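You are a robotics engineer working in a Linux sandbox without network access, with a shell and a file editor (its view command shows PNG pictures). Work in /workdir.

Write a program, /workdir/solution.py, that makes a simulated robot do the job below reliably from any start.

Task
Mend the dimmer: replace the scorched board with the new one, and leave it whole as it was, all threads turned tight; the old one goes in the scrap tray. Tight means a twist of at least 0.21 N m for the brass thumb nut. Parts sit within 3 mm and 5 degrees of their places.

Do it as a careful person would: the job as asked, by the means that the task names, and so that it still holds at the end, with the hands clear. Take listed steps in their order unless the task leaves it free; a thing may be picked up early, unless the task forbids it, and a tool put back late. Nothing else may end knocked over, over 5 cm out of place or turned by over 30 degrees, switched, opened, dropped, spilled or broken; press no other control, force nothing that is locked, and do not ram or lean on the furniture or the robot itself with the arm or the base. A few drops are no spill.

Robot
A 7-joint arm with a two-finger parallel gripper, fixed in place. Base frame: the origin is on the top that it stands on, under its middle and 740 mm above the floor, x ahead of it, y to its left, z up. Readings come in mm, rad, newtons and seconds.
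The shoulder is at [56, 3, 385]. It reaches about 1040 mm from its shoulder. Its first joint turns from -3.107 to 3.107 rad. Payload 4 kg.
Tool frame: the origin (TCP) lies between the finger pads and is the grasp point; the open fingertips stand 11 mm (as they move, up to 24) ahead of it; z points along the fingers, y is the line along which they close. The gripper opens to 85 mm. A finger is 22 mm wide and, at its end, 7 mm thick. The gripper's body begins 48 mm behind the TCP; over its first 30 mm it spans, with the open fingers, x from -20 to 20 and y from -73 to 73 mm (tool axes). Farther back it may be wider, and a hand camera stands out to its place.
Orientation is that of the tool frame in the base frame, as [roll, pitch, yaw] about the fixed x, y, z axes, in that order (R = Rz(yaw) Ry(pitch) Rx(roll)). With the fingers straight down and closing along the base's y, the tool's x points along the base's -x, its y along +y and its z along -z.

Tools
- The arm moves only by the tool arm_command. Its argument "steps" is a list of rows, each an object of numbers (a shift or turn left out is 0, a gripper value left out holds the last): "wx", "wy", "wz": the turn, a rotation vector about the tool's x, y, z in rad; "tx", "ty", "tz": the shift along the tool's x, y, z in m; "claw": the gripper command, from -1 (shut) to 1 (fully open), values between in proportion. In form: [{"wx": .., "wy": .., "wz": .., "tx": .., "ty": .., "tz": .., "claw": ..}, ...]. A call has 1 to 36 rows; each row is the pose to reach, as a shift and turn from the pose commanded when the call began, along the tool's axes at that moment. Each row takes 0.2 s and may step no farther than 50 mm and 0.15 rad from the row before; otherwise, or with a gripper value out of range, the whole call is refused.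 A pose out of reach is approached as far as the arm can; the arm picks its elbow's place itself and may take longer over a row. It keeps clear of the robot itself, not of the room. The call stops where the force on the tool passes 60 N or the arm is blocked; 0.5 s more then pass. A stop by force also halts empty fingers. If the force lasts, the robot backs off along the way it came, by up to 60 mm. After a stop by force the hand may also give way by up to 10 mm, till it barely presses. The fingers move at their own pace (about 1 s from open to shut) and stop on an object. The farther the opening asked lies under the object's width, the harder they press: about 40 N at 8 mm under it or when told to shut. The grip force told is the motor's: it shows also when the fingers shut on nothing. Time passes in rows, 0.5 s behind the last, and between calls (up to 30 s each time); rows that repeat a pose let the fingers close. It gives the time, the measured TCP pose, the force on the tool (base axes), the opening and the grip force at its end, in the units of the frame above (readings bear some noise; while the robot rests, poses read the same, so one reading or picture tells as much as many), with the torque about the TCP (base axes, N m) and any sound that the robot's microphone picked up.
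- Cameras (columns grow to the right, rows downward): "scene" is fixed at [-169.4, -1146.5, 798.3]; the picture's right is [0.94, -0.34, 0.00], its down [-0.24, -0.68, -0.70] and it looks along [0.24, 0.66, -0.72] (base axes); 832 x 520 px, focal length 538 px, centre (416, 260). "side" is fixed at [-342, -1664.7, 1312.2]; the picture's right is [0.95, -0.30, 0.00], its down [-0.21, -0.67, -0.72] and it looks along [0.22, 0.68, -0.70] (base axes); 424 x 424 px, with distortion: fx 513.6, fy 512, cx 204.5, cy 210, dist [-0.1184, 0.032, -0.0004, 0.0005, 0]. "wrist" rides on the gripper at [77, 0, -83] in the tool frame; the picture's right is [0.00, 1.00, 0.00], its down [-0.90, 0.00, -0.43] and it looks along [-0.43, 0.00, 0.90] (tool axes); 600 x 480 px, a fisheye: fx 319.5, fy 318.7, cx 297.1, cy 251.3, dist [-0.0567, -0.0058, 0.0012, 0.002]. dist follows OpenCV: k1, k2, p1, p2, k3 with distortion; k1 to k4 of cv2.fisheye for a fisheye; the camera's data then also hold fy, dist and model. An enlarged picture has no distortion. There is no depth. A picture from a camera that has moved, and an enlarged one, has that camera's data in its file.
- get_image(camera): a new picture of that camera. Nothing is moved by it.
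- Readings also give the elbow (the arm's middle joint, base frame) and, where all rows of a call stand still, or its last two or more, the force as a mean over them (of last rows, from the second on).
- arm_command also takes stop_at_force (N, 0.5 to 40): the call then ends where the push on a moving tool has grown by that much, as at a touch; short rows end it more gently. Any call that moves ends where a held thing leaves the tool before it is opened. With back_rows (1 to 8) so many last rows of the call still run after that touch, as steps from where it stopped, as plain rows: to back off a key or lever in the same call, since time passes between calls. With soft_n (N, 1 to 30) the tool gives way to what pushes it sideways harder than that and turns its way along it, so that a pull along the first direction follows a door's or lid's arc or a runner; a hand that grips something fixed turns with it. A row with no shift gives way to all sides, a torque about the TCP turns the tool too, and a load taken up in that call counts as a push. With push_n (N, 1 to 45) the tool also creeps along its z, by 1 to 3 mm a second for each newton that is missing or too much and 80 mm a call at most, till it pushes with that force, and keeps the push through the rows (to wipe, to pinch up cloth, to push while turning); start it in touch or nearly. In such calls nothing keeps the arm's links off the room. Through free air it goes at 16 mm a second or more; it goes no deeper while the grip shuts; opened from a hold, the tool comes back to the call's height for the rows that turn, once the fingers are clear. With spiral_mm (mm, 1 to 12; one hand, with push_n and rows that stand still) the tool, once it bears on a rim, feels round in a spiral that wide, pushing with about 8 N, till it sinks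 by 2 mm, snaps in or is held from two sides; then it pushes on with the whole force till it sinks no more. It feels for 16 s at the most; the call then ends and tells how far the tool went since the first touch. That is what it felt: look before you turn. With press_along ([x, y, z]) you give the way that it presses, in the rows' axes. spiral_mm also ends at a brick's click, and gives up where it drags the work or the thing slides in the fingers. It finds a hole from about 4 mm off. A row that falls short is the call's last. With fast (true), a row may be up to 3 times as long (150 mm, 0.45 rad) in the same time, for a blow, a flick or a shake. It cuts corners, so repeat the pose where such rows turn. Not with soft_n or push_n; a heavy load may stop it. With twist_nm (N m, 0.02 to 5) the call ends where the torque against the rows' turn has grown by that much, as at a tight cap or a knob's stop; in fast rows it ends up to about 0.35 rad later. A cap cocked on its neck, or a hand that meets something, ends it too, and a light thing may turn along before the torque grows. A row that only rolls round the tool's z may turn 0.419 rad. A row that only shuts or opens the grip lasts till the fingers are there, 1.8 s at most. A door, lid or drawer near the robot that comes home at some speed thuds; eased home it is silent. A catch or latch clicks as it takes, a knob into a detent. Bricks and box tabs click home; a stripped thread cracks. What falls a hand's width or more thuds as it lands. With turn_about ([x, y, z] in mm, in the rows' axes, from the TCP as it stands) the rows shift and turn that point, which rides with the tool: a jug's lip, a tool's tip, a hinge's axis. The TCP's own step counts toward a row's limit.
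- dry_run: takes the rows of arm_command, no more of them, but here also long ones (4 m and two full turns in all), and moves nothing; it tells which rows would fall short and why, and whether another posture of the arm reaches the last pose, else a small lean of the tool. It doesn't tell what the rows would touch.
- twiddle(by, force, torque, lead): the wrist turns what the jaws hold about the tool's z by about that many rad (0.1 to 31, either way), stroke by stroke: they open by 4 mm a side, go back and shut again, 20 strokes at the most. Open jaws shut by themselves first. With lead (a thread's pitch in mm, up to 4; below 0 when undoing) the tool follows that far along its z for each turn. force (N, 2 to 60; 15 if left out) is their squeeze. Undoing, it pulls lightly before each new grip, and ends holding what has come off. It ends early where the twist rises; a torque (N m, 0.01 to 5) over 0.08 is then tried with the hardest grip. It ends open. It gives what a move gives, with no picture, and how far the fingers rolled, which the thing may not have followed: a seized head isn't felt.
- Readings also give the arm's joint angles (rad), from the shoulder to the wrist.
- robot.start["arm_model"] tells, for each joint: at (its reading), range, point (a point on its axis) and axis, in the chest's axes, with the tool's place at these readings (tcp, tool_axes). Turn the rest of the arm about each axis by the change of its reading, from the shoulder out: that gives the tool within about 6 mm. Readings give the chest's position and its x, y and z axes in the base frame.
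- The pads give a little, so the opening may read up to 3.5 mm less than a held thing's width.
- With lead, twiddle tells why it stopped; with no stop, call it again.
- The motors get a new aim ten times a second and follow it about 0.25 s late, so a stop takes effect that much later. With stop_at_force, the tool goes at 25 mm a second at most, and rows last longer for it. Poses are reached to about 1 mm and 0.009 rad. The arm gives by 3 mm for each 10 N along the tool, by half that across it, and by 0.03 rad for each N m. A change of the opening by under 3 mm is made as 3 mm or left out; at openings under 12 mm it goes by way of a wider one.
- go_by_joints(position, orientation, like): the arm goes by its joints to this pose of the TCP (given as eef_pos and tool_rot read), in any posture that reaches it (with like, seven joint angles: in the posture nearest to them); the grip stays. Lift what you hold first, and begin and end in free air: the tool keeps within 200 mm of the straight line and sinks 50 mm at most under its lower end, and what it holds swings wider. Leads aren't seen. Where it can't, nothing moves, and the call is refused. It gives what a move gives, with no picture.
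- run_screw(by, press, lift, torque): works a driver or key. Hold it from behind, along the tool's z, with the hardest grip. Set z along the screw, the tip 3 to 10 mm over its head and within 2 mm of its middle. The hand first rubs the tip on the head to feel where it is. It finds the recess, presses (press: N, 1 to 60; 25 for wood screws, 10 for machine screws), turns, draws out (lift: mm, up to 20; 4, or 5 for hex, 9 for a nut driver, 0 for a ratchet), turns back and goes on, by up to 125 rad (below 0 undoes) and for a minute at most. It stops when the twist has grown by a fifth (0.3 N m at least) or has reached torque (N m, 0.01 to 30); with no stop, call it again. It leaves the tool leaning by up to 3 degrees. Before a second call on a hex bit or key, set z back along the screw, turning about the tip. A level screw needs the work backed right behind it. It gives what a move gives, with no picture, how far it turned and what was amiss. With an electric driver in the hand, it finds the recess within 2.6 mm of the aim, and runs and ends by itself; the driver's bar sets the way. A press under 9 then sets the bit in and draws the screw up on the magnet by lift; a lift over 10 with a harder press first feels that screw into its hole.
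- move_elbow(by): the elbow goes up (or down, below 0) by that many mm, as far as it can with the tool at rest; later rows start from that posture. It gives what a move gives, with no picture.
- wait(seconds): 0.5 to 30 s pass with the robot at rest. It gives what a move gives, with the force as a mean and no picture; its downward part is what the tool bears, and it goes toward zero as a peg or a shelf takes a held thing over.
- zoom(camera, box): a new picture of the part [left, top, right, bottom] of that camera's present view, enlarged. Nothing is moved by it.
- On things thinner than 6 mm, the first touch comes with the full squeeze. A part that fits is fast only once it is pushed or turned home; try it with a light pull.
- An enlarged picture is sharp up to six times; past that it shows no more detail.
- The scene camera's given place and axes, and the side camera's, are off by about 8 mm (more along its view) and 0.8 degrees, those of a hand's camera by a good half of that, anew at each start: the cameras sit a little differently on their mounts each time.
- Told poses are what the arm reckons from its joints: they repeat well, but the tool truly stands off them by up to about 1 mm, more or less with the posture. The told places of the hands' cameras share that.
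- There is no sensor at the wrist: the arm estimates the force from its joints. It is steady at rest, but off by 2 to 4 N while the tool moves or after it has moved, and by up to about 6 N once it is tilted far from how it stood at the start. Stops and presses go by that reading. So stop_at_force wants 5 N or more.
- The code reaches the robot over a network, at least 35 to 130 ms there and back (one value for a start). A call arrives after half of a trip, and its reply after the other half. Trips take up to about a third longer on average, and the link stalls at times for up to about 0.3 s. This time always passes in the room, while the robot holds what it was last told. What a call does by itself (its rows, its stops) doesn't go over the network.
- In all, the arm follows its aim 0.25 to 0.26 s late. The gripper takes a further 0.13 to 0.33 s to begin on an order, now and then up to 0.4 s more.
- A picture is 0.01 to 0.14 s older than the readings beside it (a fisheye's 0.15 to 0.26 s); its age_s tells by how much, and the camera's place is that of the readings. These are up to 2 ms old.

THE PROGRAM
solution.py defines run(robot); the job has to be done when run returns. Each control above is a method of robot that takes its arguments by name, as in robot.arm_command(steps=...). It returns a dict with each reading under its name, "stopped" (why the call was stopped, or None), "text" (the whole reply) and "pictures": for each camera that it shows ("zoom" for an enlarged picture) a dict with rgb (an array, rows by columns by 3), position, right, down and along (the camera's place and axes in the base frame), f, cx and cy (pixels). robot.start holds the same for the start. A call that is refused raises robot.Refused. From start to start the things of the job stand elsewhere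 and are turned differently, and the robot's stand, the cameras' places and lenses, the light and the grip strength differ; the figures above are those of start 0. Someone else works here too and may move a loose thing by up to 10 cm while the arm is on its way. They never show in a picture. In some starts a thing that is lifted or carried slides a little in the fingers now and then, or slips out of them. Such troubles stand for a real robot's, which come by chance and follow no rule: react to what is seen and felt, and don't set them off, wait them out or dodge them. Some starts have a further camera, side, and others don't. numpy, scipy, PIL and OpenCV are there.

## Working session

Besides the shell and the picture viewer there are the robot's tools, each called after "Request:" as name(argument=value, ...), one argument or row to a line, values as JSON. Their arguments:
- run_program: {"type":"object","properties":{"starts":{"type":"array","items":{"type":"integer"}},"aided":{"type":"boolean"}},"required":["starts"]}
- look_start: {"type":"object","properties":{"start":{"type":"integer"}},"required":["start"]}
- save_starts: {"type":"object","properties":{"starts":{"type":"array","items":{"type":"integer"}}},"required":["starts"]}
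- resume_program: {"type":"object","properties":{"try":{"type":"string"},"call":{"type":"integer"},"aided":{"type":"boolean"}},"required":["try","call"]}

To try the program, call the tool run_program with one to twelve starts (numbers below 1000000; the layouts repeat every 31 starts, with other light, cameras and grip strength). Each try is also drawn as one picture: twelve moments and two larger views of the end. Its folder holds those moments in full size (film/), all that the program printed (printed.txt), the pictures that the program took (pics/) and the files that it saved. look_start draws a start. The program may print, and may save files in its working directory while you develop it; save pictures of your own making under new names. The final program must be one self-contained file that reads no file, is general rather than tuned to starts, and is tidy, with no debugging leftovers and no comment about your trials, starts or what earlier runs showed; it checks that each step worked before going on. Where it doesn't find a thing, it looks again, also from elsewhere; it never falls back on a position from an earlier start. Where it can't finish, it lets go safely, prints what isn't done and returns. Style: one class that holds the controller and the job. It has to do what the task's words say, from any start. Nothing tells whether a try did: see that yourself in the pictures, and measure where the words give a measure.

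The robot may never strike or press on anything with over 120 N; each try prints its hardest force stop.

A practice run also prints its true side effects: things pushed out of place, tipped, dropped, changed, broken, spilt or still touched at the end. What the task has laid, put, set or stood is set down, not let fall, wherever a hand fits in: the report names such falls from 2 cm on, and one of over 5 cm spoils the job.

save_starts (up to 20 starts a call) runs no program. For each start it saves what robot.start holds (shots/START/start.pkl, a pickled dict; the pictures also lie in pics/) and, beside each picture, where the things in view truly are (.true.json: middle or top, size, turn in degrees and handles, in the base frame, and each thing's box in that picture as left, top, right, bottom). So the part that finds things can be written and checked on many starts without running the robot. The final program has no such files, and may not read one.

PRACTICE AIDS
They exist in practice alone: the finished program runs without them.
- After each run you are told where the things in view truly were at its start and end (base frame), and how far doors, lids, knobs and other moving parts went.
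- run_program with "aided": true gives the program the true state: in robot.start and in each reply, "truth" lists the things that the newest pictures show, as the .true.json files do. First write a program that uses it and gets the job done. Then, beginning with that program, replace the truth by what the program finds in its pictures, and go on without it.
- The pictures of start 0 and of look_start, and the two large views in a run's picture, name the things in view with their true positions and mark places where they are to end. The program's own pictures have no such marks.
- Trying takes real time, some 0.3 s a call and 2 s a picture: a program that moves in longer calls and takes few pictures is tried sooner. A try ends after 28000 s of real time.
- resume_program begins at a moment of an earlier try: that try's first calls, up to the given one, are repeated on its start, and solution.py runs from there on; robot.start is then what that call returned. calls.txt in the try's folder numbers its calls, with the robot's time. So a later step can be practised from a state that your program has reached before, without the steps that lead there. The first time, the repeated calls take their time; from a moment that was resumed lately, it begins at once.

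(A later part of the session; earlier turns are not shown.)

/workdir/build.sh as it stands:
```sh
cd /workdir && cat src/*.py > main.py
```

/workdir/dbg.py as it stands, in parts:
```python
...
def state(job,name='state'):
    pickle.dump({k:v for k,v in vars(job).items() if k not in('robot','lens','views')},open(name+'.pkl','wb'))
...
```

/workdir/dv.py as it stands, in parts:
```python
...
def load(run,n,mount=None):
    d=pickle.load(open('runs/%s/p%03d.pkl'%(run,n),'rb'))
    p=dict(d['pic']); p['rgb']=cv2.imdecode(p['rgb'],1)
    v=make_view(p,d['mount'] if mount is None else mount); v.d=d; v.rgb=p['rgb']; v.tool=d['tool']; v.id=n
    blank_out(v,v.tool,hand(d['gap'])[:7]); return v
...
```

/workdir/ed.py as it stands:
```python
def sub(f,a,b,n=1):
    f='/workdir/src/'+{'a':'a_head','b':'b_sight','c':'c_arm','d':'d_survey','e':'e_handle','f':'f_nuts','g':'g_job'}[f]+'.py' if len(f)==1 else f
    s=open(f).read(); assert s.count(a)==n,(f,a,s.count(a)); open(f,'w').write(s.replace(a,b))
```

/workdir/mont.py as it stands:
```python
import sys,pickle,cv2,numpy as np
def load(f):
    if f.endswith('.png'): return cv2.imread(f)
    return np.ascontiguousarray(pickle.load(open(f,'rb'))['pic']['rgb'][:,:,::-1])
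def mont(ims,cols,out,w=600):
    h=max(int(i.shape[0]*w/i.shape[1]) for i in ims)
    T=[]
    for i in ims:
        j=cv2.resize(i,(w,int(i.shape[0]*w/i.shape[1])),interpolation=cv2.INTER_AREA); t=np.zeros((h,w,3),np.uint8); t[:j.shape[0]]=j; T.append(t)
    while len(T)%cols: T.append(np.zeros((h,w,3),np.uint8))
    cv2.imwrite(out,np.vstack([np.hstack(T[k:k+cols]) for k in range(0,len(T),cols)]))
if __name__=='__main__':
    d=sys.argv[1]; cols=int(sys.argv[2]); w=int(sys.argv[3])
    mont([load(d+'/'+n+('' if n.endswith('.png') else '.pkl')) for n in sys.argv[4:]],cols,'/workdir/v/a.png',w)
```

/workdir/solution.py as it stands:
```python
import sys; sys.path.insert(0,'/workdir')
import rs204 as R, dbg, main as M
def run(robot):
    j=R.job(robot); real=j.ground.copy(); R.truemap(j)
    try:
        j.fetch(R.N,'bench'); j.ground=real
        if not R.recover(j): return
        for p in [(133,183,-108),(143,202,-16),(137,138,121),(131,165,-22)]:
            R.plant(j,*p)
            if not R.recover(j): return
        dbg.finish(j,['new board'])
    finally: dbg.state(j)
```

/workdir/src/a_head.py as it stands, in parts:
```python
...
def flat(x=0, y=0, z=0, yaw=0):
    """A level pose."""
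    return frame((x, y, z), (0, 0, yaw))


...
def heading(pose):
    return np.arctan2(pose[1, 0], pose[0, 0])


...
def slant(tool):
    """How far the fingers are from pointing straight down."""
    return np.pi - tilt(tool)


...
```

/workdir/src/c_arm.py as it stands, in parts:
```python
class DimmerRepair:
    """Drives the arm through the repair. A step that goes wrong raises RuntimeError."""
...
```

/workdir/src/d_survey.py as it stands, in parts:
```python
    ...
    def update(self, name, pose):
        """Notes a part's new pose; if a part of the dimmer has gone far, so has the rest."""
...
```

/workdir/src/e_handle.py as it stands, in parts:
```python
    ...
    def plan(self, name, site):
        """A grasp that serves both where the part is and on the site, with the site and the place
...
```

```bash
cd /workdir && grep -v "   miss" runs/067_start204/log.txt | cut -c1-200 | grep -v "arm_com 1 " | sed -n '/PLANT 133/,$p' | grep -E "HELD|lowered|stop_at|PLANT|RECOVER|fit|planned" | cut -c1-175 | tail -48; ls runs/067_start204/p0*.pkl | tail -3
```

```text
[ 118]  fit p009 board HELD q 0.65 n 241 [ 135.28  297.67   55.04 -149.4 ] change [-0.28 -0.28  0.21 -0.37 -0.41  0.32]
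[ 118]  fit p009 board HELD q 0.65 n 240 [ 135.33  297.63   55.09 -149.44] change [-0.3  -0.21  0.26 -0.41 -0.39  0.28]
[ 123]   #52 arm_com 11 {'stop_at_force': 9} t 1713.7 [134.7, 296.8, 36.0] F [-0.1, -0.4, -0.8] gap 22.0 40.1 q [ 1.34  0.86  0.02  2.32  0.28 -0.03 -2.66] 
[ 127]   #54 arm_com 9 {'stop_at_force': 5} t 1716.4 [134.4, 296.8, 32.5] F [-1.8, 0.6, -0.4] gap 22.0 39.7 q [ 1.34  0.87  0.02  2.32  0.28 -0.04 -2.66] ["stopped in row 7: t
[ 127] lowered new board 0 True gap -0.1 [ 135.  297.    0. -150.]
[ 133]  fit p010 board  q 0.67 n 306 [ 134.95  297.21    0.   -150.21] change [-0.06 -0.2   0.    0.   -0.   -0.21]
[ 138]  fit p011 board  q 0.73 n 317 [ 135.45  296.96   -0.   -150.23] change [-0.37  0.26 -0.    0.    0.   -0.23]
[ 145]  fit p012 board  q 0.69 n 334 [ 134.66  296.57   -0.   -150.37] change [ 0.87 -0.05  0.    0.   -0.   -0.13]
[ 149]   #69 arm_com 6 {'stop_at_force': 10} t 1734.7 [199.3, 329.4, 52.5] F [-0.7, 1.3, 0.7] gap 18.0 0.0 q [ 0.74  0.87 -0.33  2.28 -0.29 -0.1  -1.7 ] 
[ 157]  fit p013 board HELD q 0.64 n 310 [ 134.96  296.82    0.55 -150.53] change [-0.21  0.01  0.39  0.37  0.22 -0.01]
[ 157]  fit p013 board HELD q 0.62 n 311 [ 134.96  296.82    0.55 -150.53] change [-0.21  0.01  0.39  0.34  0.21 -0.01]
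[ 173]  fit p014 board HELD q 0.58 n 306 [ 181.32  166.91   65.5  -108.16] change [-0.36  0.34  0.47 -0.61  0.34 -0.35]
[ 174]  fit p014 board HELD q 0.54 n 307 [ 181.    166.97   65.38 -108.06] change [-0.31  0.02  0.36 -0.33  0.31 -0.26]
[ 179]   #83 arm_com 12 {'stop_at_force': 10} t 1753.1 [206.1, 234.9, 57.4] F [0.0, 0.8, -0.2] gap 4.0 36.2 q [ 0.57  0.85 -0.26  2.33 -0.2   0.11 -0.87] 
[ 183]   #84 arm_com 11 {'stop_at_force': 10} t 1755.9 [157.8, 250.6, 57.5] F [1.6, 0.9, -1.5] gap 4.0 35.9 q [ 0.69  0.86 -0.31  2.39 -0.27  0.01 -0.94] 
[ 188]   #87 arm_com 9 {'stop_at_force': 5} t 1759.3 [156.9, 251.7, 52.9] F [-0.2, 1.0, 0.6] gap 4.0 35.7 q [ 0.73  0.87 -0.29  2.39 -0.28 -0.01 -0.95] ["stopped in row 6: the
[ 188] lowered new board 0 True gap 0.9 [ 133.  183.    0. -108.]
[ 190] RECOVER
[ 196]  fit p015 board  q 0.83 n 325 [ 133.37  183.04   -0.   -107.29] change [-1.12 -3.13 -0.   -0.    0.    0.71]
[ 197] planned new board kind 2 cost 1.0 tilt 0 -> 0
[ 205]  fit p016 board  q 0.60 n 328 [ 132.86  183.27   -0.   -107.3 ] change [-0.07 -0.56  0.    0.    0.   -0.01]
[ 209]   #100 arm_com 6 {'stop_at_force': 10} t 1779.8 [157.4, 251.6, 52.8] F [-1.3, 1.4, 1.1] gap 18.0 0.0 q [ 0.7   0.88 -0.3   2.38 -0.34  0.   -0.87] 
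[ 217]  fit p017 board HELD q 0.59 n 309 [ 132.69  183.51    0.52 -107.77] change [-0.11 -0.47  0.26  0.55  0.12 -0.35]
[ 218]  fit p017 board HELD q 0.60 n 311 [ 132.69  183.51    0.51 -107.76] change [-0.1  -0.47  0.25  0.53  0.12 -0.34]
[ 224]   #108 arm_com 10 {'stop_at_force': 10} t 1788.9 [201.6, 238.8, 57.6] F [-2.1, 1.6, -2.2] gap 4.0 36.2 q [ 0.59  0.85 -0.26  2.33 -0.28  0.11 -0.81] 
[ 225] planned new board kind 2 cost 1.0 tilt 0 -> 0
[ 241]  fit p018 board HELD q 0.66 n 308 [  98.95  297.22   54.87 -160.  ] change [-0.24 -0.6   0.16  0.3   0.34 -0.07]
[ 241]  fit p018 board HELD q 0.66 n 308 [  98.96  297.2    54.87 -160.02] change [-0.24 -0.58  0.16  0.27  0.33 -0.09]
[ 245]   #114 arm_com 11 {'stop_at_force': 9} t 1802.5 [167.7, 318.2, 56.2] F [-1.4, 1.4, -0.4] gap 4.0 36.3 q [ 0.83  0.87 -0.32  2.4  -0.19 -0.26 -2.07] 
[ 251]   #119 arm_com 9 {'stop_at_force': 5} t 1807.5 [167.5, 317.7, 52.2] F [0.7, 1.8, 1.0] gap 4.0 35.8 q [ 0.83  0.88 -0.32  2.4  -0.19 -0.27 -2.06] ["stopped in row 6: the
[ 251] lowered new board 0 True gap 0.5 [  99.  297.    0. -160.]
[ 256]  fit p019 board  q 0.57 n 334 [  98.64  296.87    0.   -159.92] change [ 0.39 -0.    0.    0.   -0.    0.08]
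[ 257] planned new board kind 2 cost 0.5 tilt 0 -> 0
[ 257] PLANT 143 202 -16 kind 2 9.3 6.999999999999921
[ 263]  fit p020 board  q 0.78 n 324 [  99.46  296.46   -0.   -159.71] change [-0.25  0.67 -0.   -0.    0.    0.29]
[ 268]  fit p021 board  q 0.88 n 284 [  98.89  296.18    0.   -159.88] change [ 0.63  0.06  0.   -0.   -0.   -0.16]
[ 270]   #132 arm_com 6 {'stop_at_force': 10} t 1828.1 [102.0, 297.1, 33.2] F [0.2, 1.1, 1.0] gap 44.0 0.0 q [ 1.03  0.93 -0.28  2.19  0.19  0.21 -1.05] 
[ 276]  fit p022 board HELD q 0.81 n 222 [  98.31  296.      0.31 -159.87] change [ 0.46  0.03  0.51 -0.   -0.24  0.04]
[ 276]  fit p022 board HELD q 0.80 n 221 [  97.88  295.82   -0.01 -159.88] change [ 0.93  0.05  0.19  0.02 -0.37  0.02]
[ 289]  fit p023 board HELD q 0.81 n 227 [153.72 260.62  52.57 -70.07] change [ 0.98  0.02 -2.67 -0.16 -2.26  0.09]
[ 290]  fit p023 board HELD q 0.82 n 226 [153.72 260.62  52.57 -70.07] change [ 0.98  0.02 -2.67 -0.16 -2.26  0.09]
[ 293]   #144 arm_com 10 {'stop_at_force': 9} t 1848.1 [150.6, 265.0, 41.6] F [1.3, 1.0, -0.8] gap 24.0 39.7 q [ 1.13  0.9  -0.3   2.23  1.04  0.41 -0.46] 
[ 298]   #149 arm_com 8 {'stop_at_force': 5} t 1852.9 [151.4, 263.9, 37.7] F [-1.0, 0.3, -0.7] gap 24.0 40.1 q [ 1.13  0.91 -0.31  2.23  1.07  0.41 -0.48] ["stopped in row 6: 
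[ 298] lowered new board 0 True gap 0.2 [153. 261.   0. -70.]
[ 302]  fit p024 board  q 0.85 n 285 [153.57 260.36   0.   -69.55] change [ 0.79  0.31  0.   -0.   -0.    0.45]
[ 310]  fit p025 board  q 0.79 n 288 [153.3  261.22  -0.   -69.68] change [-0.1   0.35 -0.    0.   -0.    0.32]
[ 317]  fit p026 board  q 0.63 n 321 [152.24 261.05  -0.   -69.71] change [-0.2  -1.05  0.    0.   -0.   -0.03]
[ 320]   #163 arm_com 6 {'stop_at_force': 10} t 1876.2 [177.1, 199.9, 38.6] F [0.0, 1.3, 0.0] gap 19.2 0.0 q [ 0.94  0.88 -0.01  2.46  0.54 -0.12 -1.13] ["stopped in row 6: th
runs/067_start204/p024.pkl
runs/067_start204/p025.pkl
runs/067_start204/p026.pkl
```

View /workdir/runs/067_start204/film.png

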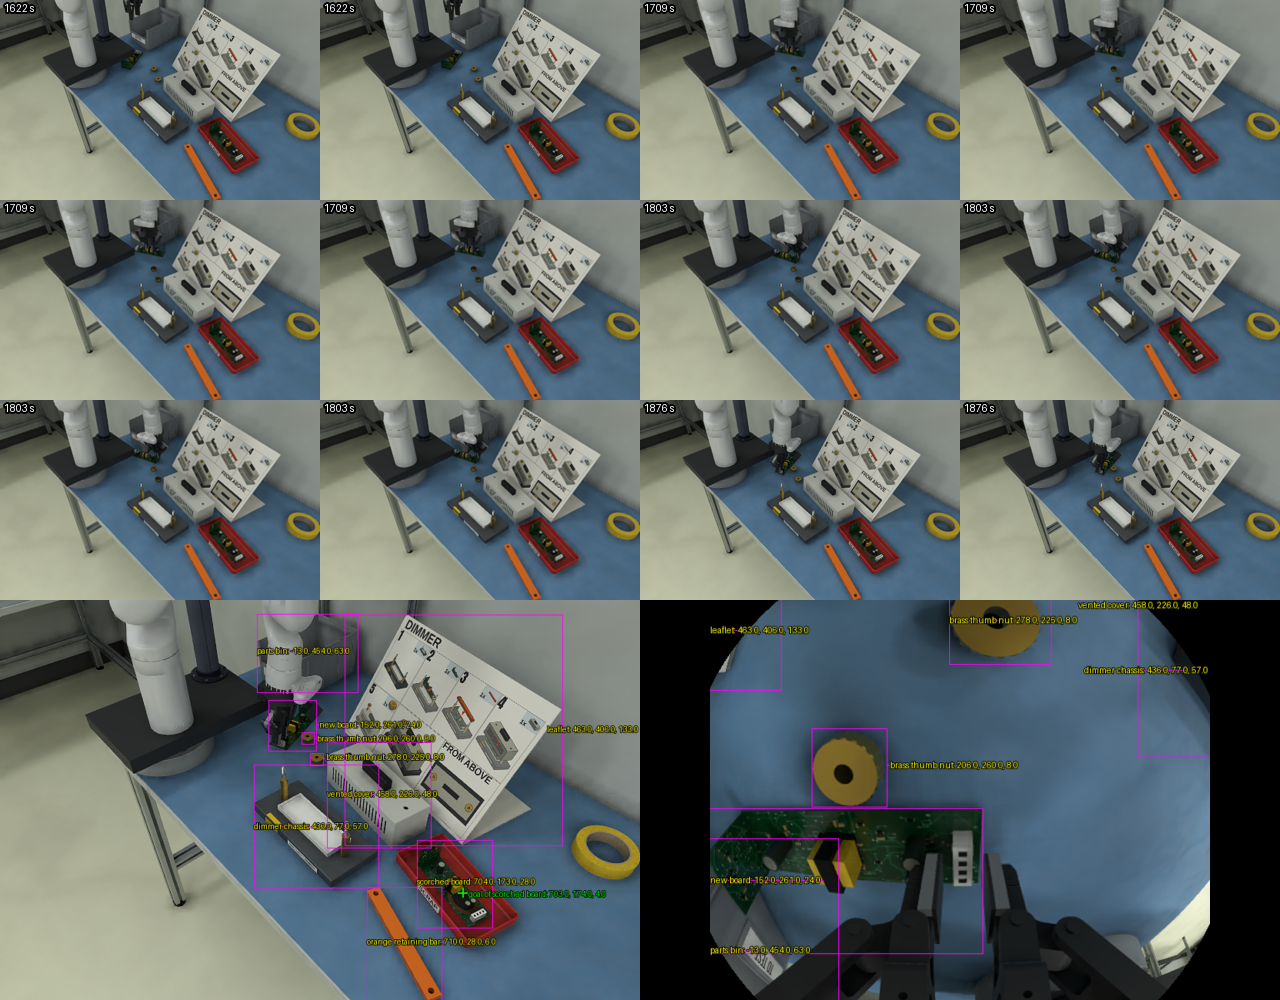

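```bash
cd /workdir && python - <<'E'
from ed import sub
sub('a','''END_GRIPS = [(flat(66.4, 0, 4.5), 26.4), (flat(66.4, 0, 4.5, np.pi / 2), 9.3),
             (flat(-72.3, 0, 27, np.pi / 2), 1.6)]''','''END_GRIPS = [(flat(66.4, 0, 4.5), 26.4), (flat(-72.3, 0, 27, np.pi / 2), 4)]''')
sub('a','0, max(18 - width, 10))','0, 12)')
sub('a','''                pose=pose, width=width, play=5, opening=opening, yaw=heading(tips), spin=spin,
                cost=cost + 4 * abs(lean), kind=kind))''','''                pose=pose, width=width, play=min(5, 0.75 * width), opening=opening, spin=spin,
                yaw=heading(tips), cost=cost + 4 * abs(lean), kind=kind))''')
E
sh build.sh; awk 'length>100' main.py; sed -i 's/(133,183,-108),(143,202,-16),(137,138,121),(131,165,-22)/(131,165,-22),(137,138,121),(142,130,-53),(122,146,121)/' solution.py
python - <<'E'
import pickle,numpy as np,main as M
j=M.DimmerRepair.__new__(M.DimmerRepair); vars(j).update(pickle.load(open('runs/062_start204/state.pkl','rb')))
for p in [(131,165,-22),(137,138,121),(142,130,-53),(122,146,121),(143,202,-16)]:
    j.at['new board']=M.flat(p[0],p[1],0,np.radians(p[2]))
    try: g,_,goal=j.plan('new board','bench'); print(p,g.kind,g.width,round(np.degrees(M.slant(j.at['new board']@g.pose))),goal[:2,3])
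    except RuntimeError: print(p,None)
E
```

```text
(131, 165, -22) 2 26.4 21 [ 99. 261.]
(137, 138, 121) 2 4 28 [153. 243.]
(142, 130, -53) 2 26.4 42 [135. 261.]
(122, 146, 121) 2 4 28 [153. 243.]
(143, 202, -16) 2 26.4 14 [ 99. 261.]
```

Request:
resume_program(
  try="060_start204",
  call=672,
)

```text
start 204: the program crashed; ended at 1985 s after 228 calls; force stops 0; side effects: repair bench stock1 is still touched; picture: runs/068_start204/film.png
truly, at the start (base frame, mm): dimmer chassis middle [436.0, 77.0, 57.0], turned -3.0 degrees; new board middle [207.0, 166.0, 24.0], turned 131.0 degrees; vented cover middle [436.0, 77.0, 72.0], turned -3.0 degrees; brass thumb nut middle [342.0, 82.0, 103.0], turned -3.0 degrees; brass thumb nut middle [530.0, 72.0, 103.0], turned -3.0 degrees; scrap top [703.0, 174.0, 4.0], turned -14.0 degrees
truly, at the end (base frame, mm): dimmer chassis middle [436.0, 76.0, 57.0], turned -3.0 degrees; new board middle [152.0, 243.0, 24.0], turned 120.0 degrees; orange retaining bar middle [710.0, 28.0, 6.0], turned -20.0 degrees; vented cover middle [458.0, 226.0, 48.0], turned -10.0 degrees; brass thumb nut middle [278.0, 225.0, 8.0], turned 64.0 degrees; brass thumb nut middle [206.0, 260.0, 8.0], turned -150.0 degrees; scorched board middle [704.0, 173.0, 28.0], turned -14.0 degrees; scrap top [703.0, 174.0, 4.0], turned -14.0 degrees; parts bin middle [-14.0, 455.0, 62.0], turned 3.0 degrees; leaflet middle [463.0, 406.0, 133.0], turned -11.0 degrees
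recovered True [ 99. 261.   0.   0.]
plant 131 165 -22 kind 2 26.4 21
recovered True [ 99. 261.   0. -10.]
plant 137 138 121 kind 2 4 28
recovered True [153. 243.   0. 120.]
plant 142 130 -53 kind 2 26.4 42
Trouble: there is no way to move the new board.
Trouble: there is no way to move the new board.
Trouble: there is no way to move the new board.
Trouble: there is no way to move the new board.
Trouble: there is no way to move the new board.
Trouble: there is no way to move the new board.
Trouble: there is no way to move the new board.
Trouble: there is no way to move the new board.
Traceback (most recent call last):
  File "solution.py", line 9, in run
    R.plant(j,*p)
    ~~~~~~~^^^^^^
  File "/workdir/rs204.py", line 24, in plant
    j.locate(N); j.pick(N,g)
                 ~~~~~~^^^^^
  File "/workdir/dbg.py", line 33, in g
    try: return f(self,*a,**k)
                ~^^^^^^^^^^^^^
  File "/workdir/main.py", line 1475, in pick
    self.straddle(name, grasp)
    ~~~~~~~~~~~~~^^^^^^^^^^^^^
  File "/workdir/main.py", line 1435, in straddle
    self.travel(backed(self.at[name] @ grasp.pose, HOVER))
    ~~~~~~~~~~~^^^^^^^^^^^^^^^^^^^^^^^^^^^^^^^^^^^^^^^^^^^
  File "/workdir/main.py", line 863, in travel
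    raise RuntimeError(f"the arm was stopped on its way ({stopped})")
RuntimeError: the arm was stopped on its way (out of reach)
```

```bash
cd /workdir && python - <<'E'
from ed import sub
sub('e','''        on it. If no one grasp does, the part has to stop on the bench first; a fallen part is put
        there as nearly upright as the hand can turn it, a pinched one just as it lay."""''','''        on it. If no one grasp does, the part has to stop on the bench first; a fallen part is put
        there as nearly upright as the hand can turn it, a pinched one just as it lay."""''')
sub('a','''# Grips at the ends of a board whose middle cannot be got at: on its terminal block and on its card.''','''# Where to pinch a board whose middle cannot be got at: on its terminal block or on its card.''')
E
sh build.sh; diff final060.py main.py; python -m pyflakes main.py 2>/dev/null; (OMP_NUM_THREADS=1 python t_mov.py 300 'new board' 7 > m1.txt &  OMP_NUM_THREADS=1 python t_hem.py 40 board > m2.txt; wait); cat m1.txt m2.txt; cp main.py solution.py; cp main.py final069.py
```

```text
249a250,252
> # Where to pinch a board whose middle cannot be got at: on its terminal block or on its card.
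> END_GRIPS = [(flat(66.4, 0, 4.5), 26.4), (flat(-72.3, 0, 27, np.pi / 2), 4)]
> 
314c317
< def makeshift_grips(name):
---
> def spare_grips(name, kind):
315a319,321
>     if kind == PINCH:
>         return [(tips @ flat(yaw=yaw), width, 0, 12)
>                 for tips, width in END_GRIPS for yaw in (0, np.pi)]
333c339
<     grips = [(*grip, SPREAD) for grip in GRIPS[name]] if kind == PLAIN else makeshift_grips(name)
---
>     grips = [(*grip, SPREAD) for grip in GRIPS[name]] if kind == PLAIN else spare_grips(name, kind)
340,341c346,347
<                 pose=pose, width=width, play=5, opening=opening, yaw=heading(tips), spin=spin,
<                 cost=cost + 4 * abs(lean), kind=kind))
---
>                 pose=pose, width=width, play=min(5, 0.75 * width), opening=opening, spin=spin,
>                 yaw=heading(tips), cost=cost + 4 * abs(lean), kind=kind))
794a801,810
>     @staticmethod
>     def past_mast(pose, points):
>         """The tool pose, shifted aside if any of its points come near the stand's mast."""
>         mast = STAND[2]
>         for _ in range(3):
>             offsets = carry(pose, np.r_[np.zeros((1, 3)), points])[:, :2] - (mast.x, mast.y)
>             lack = max(mast.length / 2 + 24 - norm(offsets, axis=1).min(), 0)
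>             pose = flat(*lack * offsets[0] / norm(offsets[0])) @ pose
>         return pose
> 
797,798c813,814
<         poses, points = self.crossing(goal), self.load_points()
<         heights = np.maximum(widened(self.heights(), 14), 45)
---
>         heights, points = np.clip(widened(self.heights(), 14), 45, 300), self.load_points()
>         poses = [self.past_mast(pose, points) for pose in self.crossing(goal)]
1340c1356,1357
<         choices = pinches(name, self.at[name]) if kind == PINCH else grasps(name, kind)
---
>         askew = kind == PINCH and name in NUTS
>         choices = pinches(name, self.at[name]) if askew else grasps(name, kind)
1353c1370
<         if name in NUTS:
---
>         if name in NUTS + BOARDS:
1445c1462
<         shifts = sorted(lattice(*[np.arange(-72, 73, 4)] * 2, [0]).reshape(-1, 3), key=norm)
---
>         shifts = sorted(lattice(*[np.arange(-120, 121, 4)] * 2, [0]).reshape(-1, 3), key=norm)
runs/057_start177/state.pkl [ 63. 181.] -84 [  1.6 180.7]
NONE 1
shoves 0 kind 0 bench w22 then 1 1
shoves 0 kind 0 bench w24 then 1 13
shoves 0 kind 0 chassis w22 133
shoves 0 kind 0 chassis w24 137
shoves 0 kind 2 bench w26 then 1 7
shoves 0 kind 2 bench w4 then 1 8
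time [0.1 0.4 2.7]
runs/045_start111/state.pkl old board 0 [-170.  -89.   -0.] [ -0.  201.4]
runs/042_start80/state.pkl old board 90 [ -8. -62.  25.] [  0.  366.1]
runs/043_start103/state.pkl old board 90 [ 48. -62.  25.] [  0.8 526.2]
('board', False, 'NONE') 1
('board', False, 'shoves 0') 12
('board', True, 'NONE') 2
('board', True, 'shoves 0') 25
time [0.6 2.6 7.1]
```

Request:
run_program(
  starts=[206,207,208,209,210,211,212,213,214,215,216,217],
)

```text
start 206: the program ran to its end; ended at 1123 s after 588 calls; force stops 0; side effects: none; picture: runs/069_start206/film.png
truly, at the start (base frame, mm): dimmer chassis middle [440.0, 44.0, 57.0], turned -34.0 degrees; new board middle [213.0, 79.0, 24.0], turned -68.0 degrees; vented cover middle [440.0, 44.0, 72.0], turned -34.0 degrees; brass thumb nut middle [362.0, 97.0, 103.0], turned -34.0 degrees; brass thumb nut middle [517.0, -9.0, 103.0], turned -34.0 degrees; scrap top [771.0, 134.0, 4.0], turned 17.0 degrees
truly, at the end (base frame, mm): dimmer chassis middle [440.0, 43.0, 57.0], turned -34.0 degrees; new board middle [440.0, 44.0, 54.0], turned -34.0 degrees; vented cover middle [440.0, 43.0, 72.0], turned -35.0 degrees; brass thumb nut middle [362.0, 96.0, 103.0], turned -76.0 degrees; brass thumb nut middle [517.0, -10.0, 103.0], turned 75.0 degrees; scorched board middle [772.0, 134.0, 28.0], turned 17.0 degrees; scrap top [771.0, 134.0, 4.0], turned 17.0 degrees; scrap tray middle [771.0, 134.0, 13.0], turned 17.0 degrees; leaflet middle [454.0, 375.0, 133.0], turned 2.0 degrees
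Trouble: the cover is not between the fingers.
The dimmer is mended.

start 207: the program ran to its end; ended at 975 s after 533 calls; force stops 0; side effects: none; picture: runs/069_start207/film.png
truly, at the start (base frame, mm): dimmer chassis middle [504.0, 70.0, 57.0], turned -23.0 degrees; new board middle [273.0, 112.0, 24.0], turned 82.0 degrees; vented cover middle [504.0, 70.0, 72.0], turned -23.0 degrees; brass thumb nut middle [418.0, 107.0, 103.0], turned -23.0 degrees; brass thumb nut middle [591.0, 33.0, 103.0], turned -23.0 degrees; scrap top [779.0, 19.0, 4.0], turned 1.0 degrees
truly, at the end (base frame, mm): dimmer chassis middle [504.0, 69.0, 57.0], turned -24.0 degrees; new board middle [504.0, 69.0, 54.0], turned -23.0 degrees; vented cover middle [504.0, 69.0, 72.0], turned -24.0 degrees; brass thumb nut middle [418.0, 107.0, 103.0], turned -7.0 degrees; brass thumb nut middle [590.0, 32.0, 103.0], turned -55.0 degrees; scorched board middle [780.0, 18.0, 28.0], turned 1.0 degrees; scrap top [779.0, 19.0, 4.0], turned 1.0 degrees; scrap tray middle [779.0, 19.0, 13.0], turned 1.0 degrees; leaflet middle [531.0, 394.0, 133.0], turned -8.0 degrees
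The dimmer is mended.

start 208: the program ran to its end; ended at 965 s after 550 calls; force stops 0; side effects: none; picture: runs/069_start208/film.png
truly, at the start (base frame, mm): dimmer chassis middle [407.0, 109.0, 57.0], turned -8.0 degrees; new board middle [139.0, 131.0, 24.0], turned -89.0 degrees; vented cover middle [407.0, 109.0, 72.0], turned -8.0 degrees; brass thumb nut middle [314.0, 122.0, 103.0], turned -8.0 degrees; brass thumb nut middle [501.0, 96.0, 103.0], turned -8.0 degrees; scrap top [707.0, 129.0, 4.0], turned -30.0 degrees; leaflet middle [422.0, 445.0, 133.0], turned 4.0 degrees
truly, at the end (base frame, mm): dimmer chassis middle [408.0, 109.0, 57.0], turned -8.0 degrees; new board middle [407.0, 110.0, 54.0], turned -8.0 degrees; vented cover middle [408.0, 109.0, 72.0], turned -8.0 degrees; brass thumb nut middle [314.0, 122.0, 103.0], turned 41.0 degrees; brass thumb nut middle [501.0, 96.0, 103.0], turned 54.0 degrees; scorched board middle [708.0, 128.0, 28.0], turned -30.0 degrees; scrap top [707.0, 129.0, 4.0], turned -30.0 degrees; scrap tray middle [707.0, 129.0, 13.0], turned -30.0 degrees; leaflet middle [422.0, 445.0, 133.0], turned 4.0 degrees
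The dimmer is mended.

start 209: the program ran to its end; ended at 1000 s after 551 calls; force stops 0; side effects: none; picture: runs/069_start209/film.png
truly, at the start (base frame, mm): dimmer chassis middle [411.0, 43.0, 57.0], turned 18.0 degrees; new board middle [171.0, -72.0, 24.0], turned -76.0 degrees; vented cover middle [411.0, 43.0, 72.0], turned 18.0 degrees; brass thumb nut middle [321.0, 14.0, 103.0], turned 18.0 degrees; brass thumb nut middle [500.0, 72.0, 103.0], turned 18.0 degrees; scrap top [754.0, -32.0, 4.0], turned 9.0 degrees; leaflet middle [469.0, 321.0, 133.0], turned 5.0 degrees; scrap tray middle [754.0, -32.0, 13.0], turned 9.0 degrees
truly, at the end (base frame, mm): dimmer chassis middle [410.0, 43.0, 57.0], turned 18.0 degrees; new board middle [410.0, 43.0, 54.0], turned 18.0 degrees; vented cover middle [411.0, 43.0, 72.0], turned 18.0 degrees; brass thumb nut middle [321.0, 14.0, 103.0], turned 179.0 degrees; brass thumb nut middle [500.0, 72.0, 103.0], turned 82.0 degrees; scorched board middle [755.0, -32.0, 28.0], turned 9.0 degrees; scrap top [754.0, -32.0, 4.0], turned 9.0 degrees; leaflet middle [469.0, 321.0, 133.0], turned 5.0 degrees; scrap tray middle [754.0, -32.0, 13.0], turned 9.0 degrees
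The dimmer is mended.

start 210: the program ran to its end; ended at 1026 s after 596 calls; force stops 0; side effects: none; picture: runs/069_start210/film.png
truly, at the start (base frame, mm): dimmer chassis middle [486.0, 172.0, 57.0], turned -15.0 degrees; new board middle [184.0, 152.0, 24.0], turned 20.0 degrees; vented cover middle [486.0, 172.0, 72.0], turned -15.0 degrees; brass thumb nut middle [395.0, 196.0, 103.0], turned -15.0 degrees; brass thumb nut middle [576.0, 147.0, 103.0], turned -15.0 degrees; scrap top [760.0, 221.0, 4.0], turned -18.0 degrees
truly, at the end (base frame, mm): dimmer chassis middle [485.0, 171.0, 57.0], turned -15.0 degrees; new board middle [485.0, 171.0, 54.0], turned -15.0 degrees; vented cover middle [485.0, 171.0, 72.0], turned -15.0 degrees; brass thumb nut middle [394.0, 196.0, 103.0], turned 69.0 degrees; brass thumb nut middle [576.0, 147.0, 103.0], turned 124.0 degrees; scorched board middle [761.0, 219.0, 28.0], turned -18.0 degrees; scrap top [760.0, 221.0, 4.0], turned -18.0 degrees; scrap tray middle [760.0, 221.0, 13.0], turned -18.0 degrees; leaflet middle [579.0, 448.0, 133.0], turned -9.0 degrees
The dimmer is mended.

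start 211: the program ran to its end; ended at 1042 s after 553 calls; force stops 0; side effects: none; picture: runs/069_start211/film.png
truly, at the start (base frame, mm): dimmer chassis middle [32.0, -585.0, 57.0], turned 70.0 degrees; new board middle [-148.0, -637.0, 24.0], turned 91.0 degrees; vented cover middle [32.0, -585.0, 72.0], turned 70.0 degrees; brass thumb nut middle [1.0, -673.0, 103.0], turned 70.0 degrees; brass thumb nut middle [64.0, -496.0, 103.0], turned 70.0 degrees; scrap top [1.0, -295.0, 4.0], turned -109.0 degrees; leaflet middle [-316.0, -395.0, 133.0], turned 83.0 degrees; scrap tray middle [1.0, -295.0, 13.0], turned -109.0 degrees
truly, at the end (base frame, mm): dimmer chassis middle [32.0, -585.0, 57.0], turned 70.0 degrees; new board middle [32.0, -584.0, 54.0], turned 70.0 degrees; vented cover middle [33.0, -584.0, 72.0], turned 70.0 degrees; brass thumb nut middle [1.0, -673.0, 103.0], turned 139.0 degrees; brass thumb nut middle [64.0, -496.0, 103.0], turned 167.0 degrees; scorched board middle [1.0, -296.0, 28.0], turned 71.0 degrees; scrap top [1.0, -295.0, 4.0], turned -109.0 degrees; scrap tray middle [1.0, -295.0, 13.0], turned -109.0 degrees; leaflet middle [-316.0, -395.0, 133.0], turned 83.0 degrees
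Trouble: the fingers missed the second nut.
The dimmer is mended.

start 212: the program ran to its end; ended at 1019 s after 555 calls; force stops 0; side effects: none; picture: runs/069_start212/film.png
truly, at the start (base frame, mm): dimmer chassis middle [459.0, 84.0, 57.0], turned 47.0 degrees; new board middle [234.0, 157.0, 24.0], turned 124.0 degrees; vented cover middle [459.0, 83.0, 72.0], turned 47.0 degrees; brass thumb nut middle [395.0, 15.0, 103.0], turned 47.0 degrees; brass thumb nut middle [523.0, 152.0, 103.0], turned 47.0 degrees; scrap top [747.0, 119.0, 4.0], turned 3.0 degrees; leaflet middle [462.0, 425.0, 133.0], turned 0.0 degrees
truly, at the end (base frame, mm): dimmer chassis middle [458.0, 84.0, 57.0], turned 46.0 degrees; new board middle [459.0, 84.0, 54.0], turned 47.0 degrees; vented cover middle [458.0, 83.0, 72.0], turned 47.0 degrees; brass thumb nut middle [394.0, 16.0, 103.0], turned -4.0 degrees; brass thumb nut middle [523.0, 152.0, 103.0], turned -109.0 degrees; scorched board middle [749.0, 119.0, 28.0], turned 3.0 degrees; scrap top [747.0, 119.0, 4.0], turned 3.0 degrees; leaflet middle [462.0, 425.0, 133.0], turned 0.0 degrees; scrap tray middle [747.0, 119.0, 13.0], turned 3.0 degrees
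Trouble: the second nut does not show where it should.
The dimmer is mended.

start 213: the program ran to its end; ended at 1033 s after 538 calls; force stops 0; side effects: none; picture: runs/069_start213/film.png
truly, at the start (base frame, mm): dimmer chassis middle [643.0, 9.0, 57.0], turned 17.0 degrees; new board middle [360.0, 32.0, 24.0], turned 23.0 degrees; vented cover middle [643.0, 9.0, 72.0], turned 17.0 degrees; brass thumb nut middle [553.0, -19.0, 103.0], turned 17.0 degrees; brass thumb nut middle [732.0, 37.0, 103.0], turned 17.0 degrees; scrap top [765.0, 180.0, 4.0], turned -2.0 degrees; leaflet middle [559.0, 419.0, 133.0], turned 16.0 degrees; parts bin middle [35.0, 456.0, 63.0], turned 3.0 degrees
truly, at the end (base frame, mm): dimmer chassis middle [643.0, 9.0, 57.0], turned 18.0 degrees; new board middle [643.0, 9.0, 54.0], turned 17.0 degrees; vented cover middle [643.0, 9.0, 72.0], turned 18.0 degrees; brass thumb nut middle [553.0, -19.0, 103.0], turned 124.0 degrees; brass thumb nut middle [732.0, 37.0, 103.0], turned 87.0 degrees; scorched board middle [751.0, 179.0, 28.0], turned -2.0 degrees; scrap top [765.0, 180.0, 4.0], turned -2.0 degrees; scrap tray middle [765.0, 180.0, 13.0], turned -2.0 degrees; leaflet middle [559.0, 419.0, 133.0], turned 16.0 degrees
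The dimmer is mended.

start 214: the program ran to its end; ended at 1085 s after 567 calls; force stops 0; side effects: none; picture: runs/069_start214/film.png
truly, at the start (base frame, mm): dimmer chassis middle [33.0, 614.0, 57.0], turned -82.0 degrees; new board middle [211.0, 539.0, 24.0], turned -82.0 degrees; vented cover middle [33.0, 614.0, 72.0], turned -82.0 degrees; brass thumb nut middle [20.0, 707.0, 103.0], turned -82.0 degrees; brass thumb nut middle [47.0, 521.0, 103.0], turned -82.0 degrees; scrap top [213.0, 282.0, 4.0], turned 109.0 degrees
truly, at the end (base frame, mm): dimmer chassis middle [33.0, 614.0, 57.0], turned -82.0 degrees; new board middle [33.0, 614.0, 54.0], turned -82.0 degrees; vented cover middle [33.0, 613.0, 72.0], turned -82.0 degrees; brass thumb nut middle [20.0, 707.0, 103.0], turned -172.0 degrees; brass thumb nut middle [47.0, 521.0, 103.0], turned 71.0 degrees; scorched board middle [212.0, 283.0, 28.0], turned -71.0 degrees; scrap top [213.0, 282.0, 4.0], turned 109.0 degrees; scrap tray middle [213.0, 282.0, 13.0], turned 109.0 degrees
Trouble: the hand was stopped at the second nut (stopped in row 9: the held thing left the tool; the commanded pose is now the measured one).
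The dimmer is mended.

start 215: the program ran to its end; ended at 1310 s after 726 calls; force stops 0; side effects: none; picture: runs/069_start215/film.png
truly, at the start (base frame, mm): dimmer chassis middle [381.0, -481.0, 57.0], turned 136.0 degrees; new board middle [292.0, -621.0, 24.0], turned 168.0 degrees; vented cover middle [381.0, -481.0, 72.0], turned 136.0 degrees; brass thumb nut middle [448.0, -547.0, 103.0], turned 136.0 degrees; brass thumb nut middle [314.0, -415.0, 103.0], turned 136.0 degrees; scrap top [93.0, -281.0, 4.0], turned -123.0 degrees
truly, at the end (base frame, mm): dimmer chassis middle [372.0, -477.0, 57.0], turned 133.0 degrees; new board middle [372.0, -476.0, 54.0], turned 133.0 degrees; vented cover middle [373.0, -476.0, 72.0], turned 133.0 degrees; brass thumb nut middle [437.0, -545.0, 103.0], turned 100.0 degrees; brass thumb nut middle [307.0, -408.0, 103.0], turned -164.0 degrees; scorched board middle [91.0, -281.0, 28.0], turned 57.0 degrees; scrap top [93.0, -281.0, 4.0], turned -123.0 degrees; scrap tray middle [93.0, -281.0, 13.0], turned -123.0 degrees; leaflet middle [-54.0, -584.0, 133.0], turned 133.0 degrees
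Trouble: something is in the way of the second nut.
Trouble: something is in the way of the second nut.
Trouble: the hand was stopped at the first nut (stopped in row 13: the held thing left the tool; the commanded pose is now the measured one).
The dimmer is mended.

start 216: the program ran to its end; ended at 1295 s after 659 calls; force stops 0; side effects: none; picture: runs/069_start216/film.png
truly, at the start (base frame, mm): dimmer chassis middle [452.0, 8.0, 57.0], turned 11.0 degrees; new board middle [243.0, 21.0, 24.0], turned 66.0 degrees; vented cover middle [452.0, 8.0, 72.0], turned 11.0 degrees; brass thumb nut middle [360.0, -11.0, 103.0], turned 11.0 degrees; brass thumb nut middle [544.0, 26.0, 103.0], turned 11.0 degrees; scrap top [720.0, 42.0, 4.0], turned -20.0 degrees
truly, at the end (base frame, mm): dimmer chassis middle [452.0, 7.0, 57.0], turned 11.0 degrees; new board middle [452.0, 8.0, 54.0], turned 11.0 degrees; vented cover middle [452.0, 7.0, 72.0], turned 11.0 degrees; brass thumb nut middle [359.0, -10.0, 103.0], turned -24.0 degrees; brass thumb nut middle [544.0, 25.0, 103.0], turned 83.0 degrees; scorched board middle [720.0, 41.0, 28.0], turned -20.0 degrees; scrap top [720.0, 42.0, 4.0], turned -20.0 degrees; scrap tray middle [720.0, 42.0, 13.0], turned -20.0 degrees; leaflet middle [598.0, 317.0, 133.0], turned 4.0 degrees
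Trouble: the new board is not between the fingers.
Trouble: the first nut is not between the fingers.
The dimmer is mended.

start 217: the program ran to its end; ended at 986 s after 563 calls; force stops 0; side effects: none; picture: runs/069_start217/film.png
truly, at the start (base frame, mm): dimmer chassis middle [43.0, -326.0, 57.0], turned -61.0 degrees; new board middle [237.0, -263.0, 24.0], turned -89.0 degrees; vented cover middle [43.0, -326.0, 72.0], turned -61.0 degrees; brass thumb nut middle [-3.0, -244.0, 103.0], turned -61.0 degrees; brass thumb nut middle [89.0, -408.0, 103.0], turned -61.0 degrees; scrap top [160.0, -775.0, 4.0], turned -101.0 degrees; leaflet middle [403.0, -512.0, 133.0], turned -84.0 degrees
truly, at the end (base frame, mm): dimmer chassis middle [43.0, -326.0, 57.0], turned -61.0 degrees; new board middle [44.0, -326.0, 54.0], turned -61.0 degrees; vented cover middle [44.0, -326.0, 72.0], turned -61.0 degrees; brass thumb nut middle [-2.0, -243.0, 103.0], turned 24.0 degrees; brass thumb nut middle [89.0, -408.0, 103.0], turned 80.0 degrees; scorched board middle [159.0, -775.0, 28.0], turned -100.0 degrees; scrap top [160.0, -775.0, 4.0], turned -101.0 degrees; leaflet middle [403.0, -512.0, 133.0], turned -84.0 degrees; scrap tray middle [160.0, -775.0, 13.0], turned -101.0 degrees
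Trouble: the new board does not show where it should.
The dimmer is mended.
```

View /workdir/runs/069_start215/film.png

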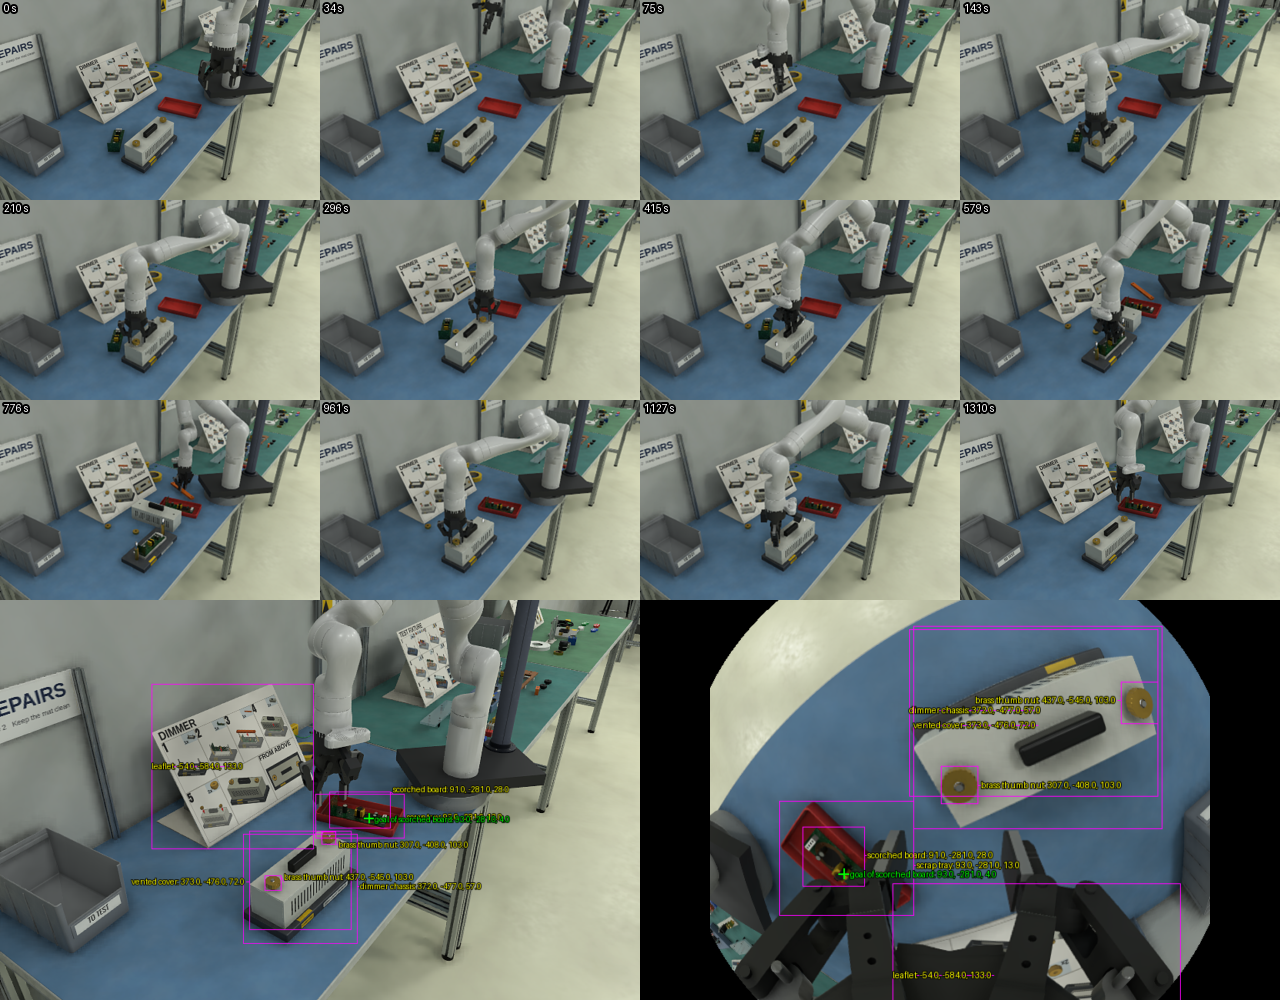

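```bash
cd /workdir && python - <<'E'
import json,glob,os,numpy as np
D='runs/069_start215/'
calls=[l.split() for l in open(D+'calls.txt')]
pc=[c for c in calls if c[3] in('get_image','zoom')]
fs=[f for f in sorted(glob.glob(D+'pics/*.json')) if not os.path.basename(f).startswith('000')]
print(len(pc),len(fs))
for c,f in list(zip(pc,fs))[20:75]:
    p=json.load(open(f)); print(c[0],c[1],os.path.basename(f)[:-5],np.round(p['position']).astype(int),end=' | ')
E
```

```text
140 140
59 86.6 071_zoom [ 426 -413  312] | 63 101.4 076_zoom [  31 -372  274] | 64 101.7 077_wrist [  31 -372  274] | 65 101.9 078_zoom [  31 -372  274] | 68 104.5 082_zoom [  35 -370  274] | 72 112.2 087_zoom [ 399 -647  296] | 75 118.6 091_zoom [ 493 -605  286] | 79 126.2 096_zoom [ 368 -535  259] | 105 229.2 131_zoom [ 466 -464  224] | 110 242.4 137_zoom [ 180 -530  163] | 120 253.3 148_zoom [ 177 -529  164] | 125 261.9 153_zoom [ 354 -476  286] | 128 267.9 157_zoom [ 235 -397  258] | 157 361.4 191_zoom [ 337 -334  224] | 161 369.7 195_zoom [ 251 -583  163] | 166 377.3 201_zoom [ 254 -548  164] | 171 385.9 206_zoom [ 272 -654  163] | 181 396.9 217_zoom [ 271 -654  164] | 184 401.6 220_zoom [ 458 -551  368] | 188 405.9 224_wrist [ 438 -532  260] | 200 416.3 237_wrist [ 437 -533  206] | 203 419.2 240_wrist [ 437 -532  225] | 207 426.4 244_wrist [ 223 -359  237] | 216 436.6 253_wrist [ 224 -360  237] | 219 442.0 257_zoom [ 459 -550  339] | 223 446.0 261_zoom [ 438 -531  241] | 235 456.4 273_wrist [ 436 -532  188] | 238 459.8 276_wrist [ 437 -532  224] | 244 472.9 283_wrist [-156 -251  165] | 254 484.2 293_zoom [-155 -250  163] | 259 496.0 299_zoom [ 459 -548  326] | 263 499.8 303_zoom [ 437 -533  200] | 272 508.5 312_zoom [ 436 -533  144] | 275 511.1 315_zoom [ 437 -532  150] | 279 518.6 319_zoom [ 128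 -426  274] | 282 523.3 323_zoom [  50 -344  172] | 289 532.2 330_zoom [  50 -345  173] | 293 539.5 334_zoom [ 459 -550  281] | 296 543.3 337_zoom [ 398 -638  294] | 297 543.6 338_wrist [ 398 -638  294] | 300 546.7 341_zoom [ 322 -587  294] | 303 549.9 345_zoom [ 296 -583  168] | 315 560.3 357_zoom [ 294 -584  114] | 318 565.7 360_zoom [ 381 -629  283] | 319 565.7 361_wrist [ 381 -629  283] | 320 566.4 362_wrist [ 381 -629  282] | 321 566.7 363_zoom [ 381 -629  282] | 322 566.7 364_wrist [ 381 -629  282] | 325 570.6 367_zoom [ 438 -532  258] | 339 627.1 383_zoom [ 436 -535  149] | 344 637.1 388_zoom [ 235 -704  175] | 354 648.3 398_zoom [ 235 -706  173] | 358 655.0 402_zoom [ 458 -552  282] | 361 660.4 406_zoom [ 379 -586  296] | 365 669.6 410_zoom [ 234 -705  170] | 
```

```bash
cd /workdir && python mont.py runs/069_start215/pics 4 400 157_zoom.png 191_zoom.png 195_zoom.png 201_zoom.png 206_zoom.png 217_zoom.png 220_zoom.png 224_wrist.png 334_zoom.png 367_zoom.png 383_zoom.png 402_zoom.png; ls runs/069_start215/pics/*.png | tail -66 | xargs -n1 basename | tr '\n' ' '
```

```text
410_zoom.png 417_zoom.png 421_zoom.png 422_wrist.png 423_wrist.png 424_zoom.png 425_wrist.png 428_zoom.png 440_zoom.png 443_zoom.png 447_zoom.png 451_zoom.png 461_wrist.png 467_zoom.png 468_wrist.png 469_wrist.png 470_zoom.png 471_wrist.png 474_wrist.png 479_wrist.png 482_wrist.png 488_wrist.png 498_zoom.png 503_zoom.png 507_zoom.png 510_zoom.png 516_wrist.png 522_zoom.png 523_wrist.png 524_wrist.png 525_zoom.png 526_wrist.png 529_wrist.png 537_zoom.png 540_zoom.png 543_zoom.png 549_wrist.png 560_wrist.png 564_zoom.png 567_wrist.png 573_wrist.png 579_wrist.png 582_zoom.png 587_zoom.png 593_zoom.png 596_zoom.png 599_zoom.png 602_zoom.png 608_zoom.png 613_zoom.png 616_zoom.png 647_zoom.png 648_wrist.png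 649_zoom.png 653_zoom.png 672_zoom.png 693_zoom.png 696_zoom.png 705_zoom.png 708_zoom.png 711_zoom.png 714_zoom.png 723_zoom.png 728_zoom.png 731_zoom.png 765_zoom.png 
```

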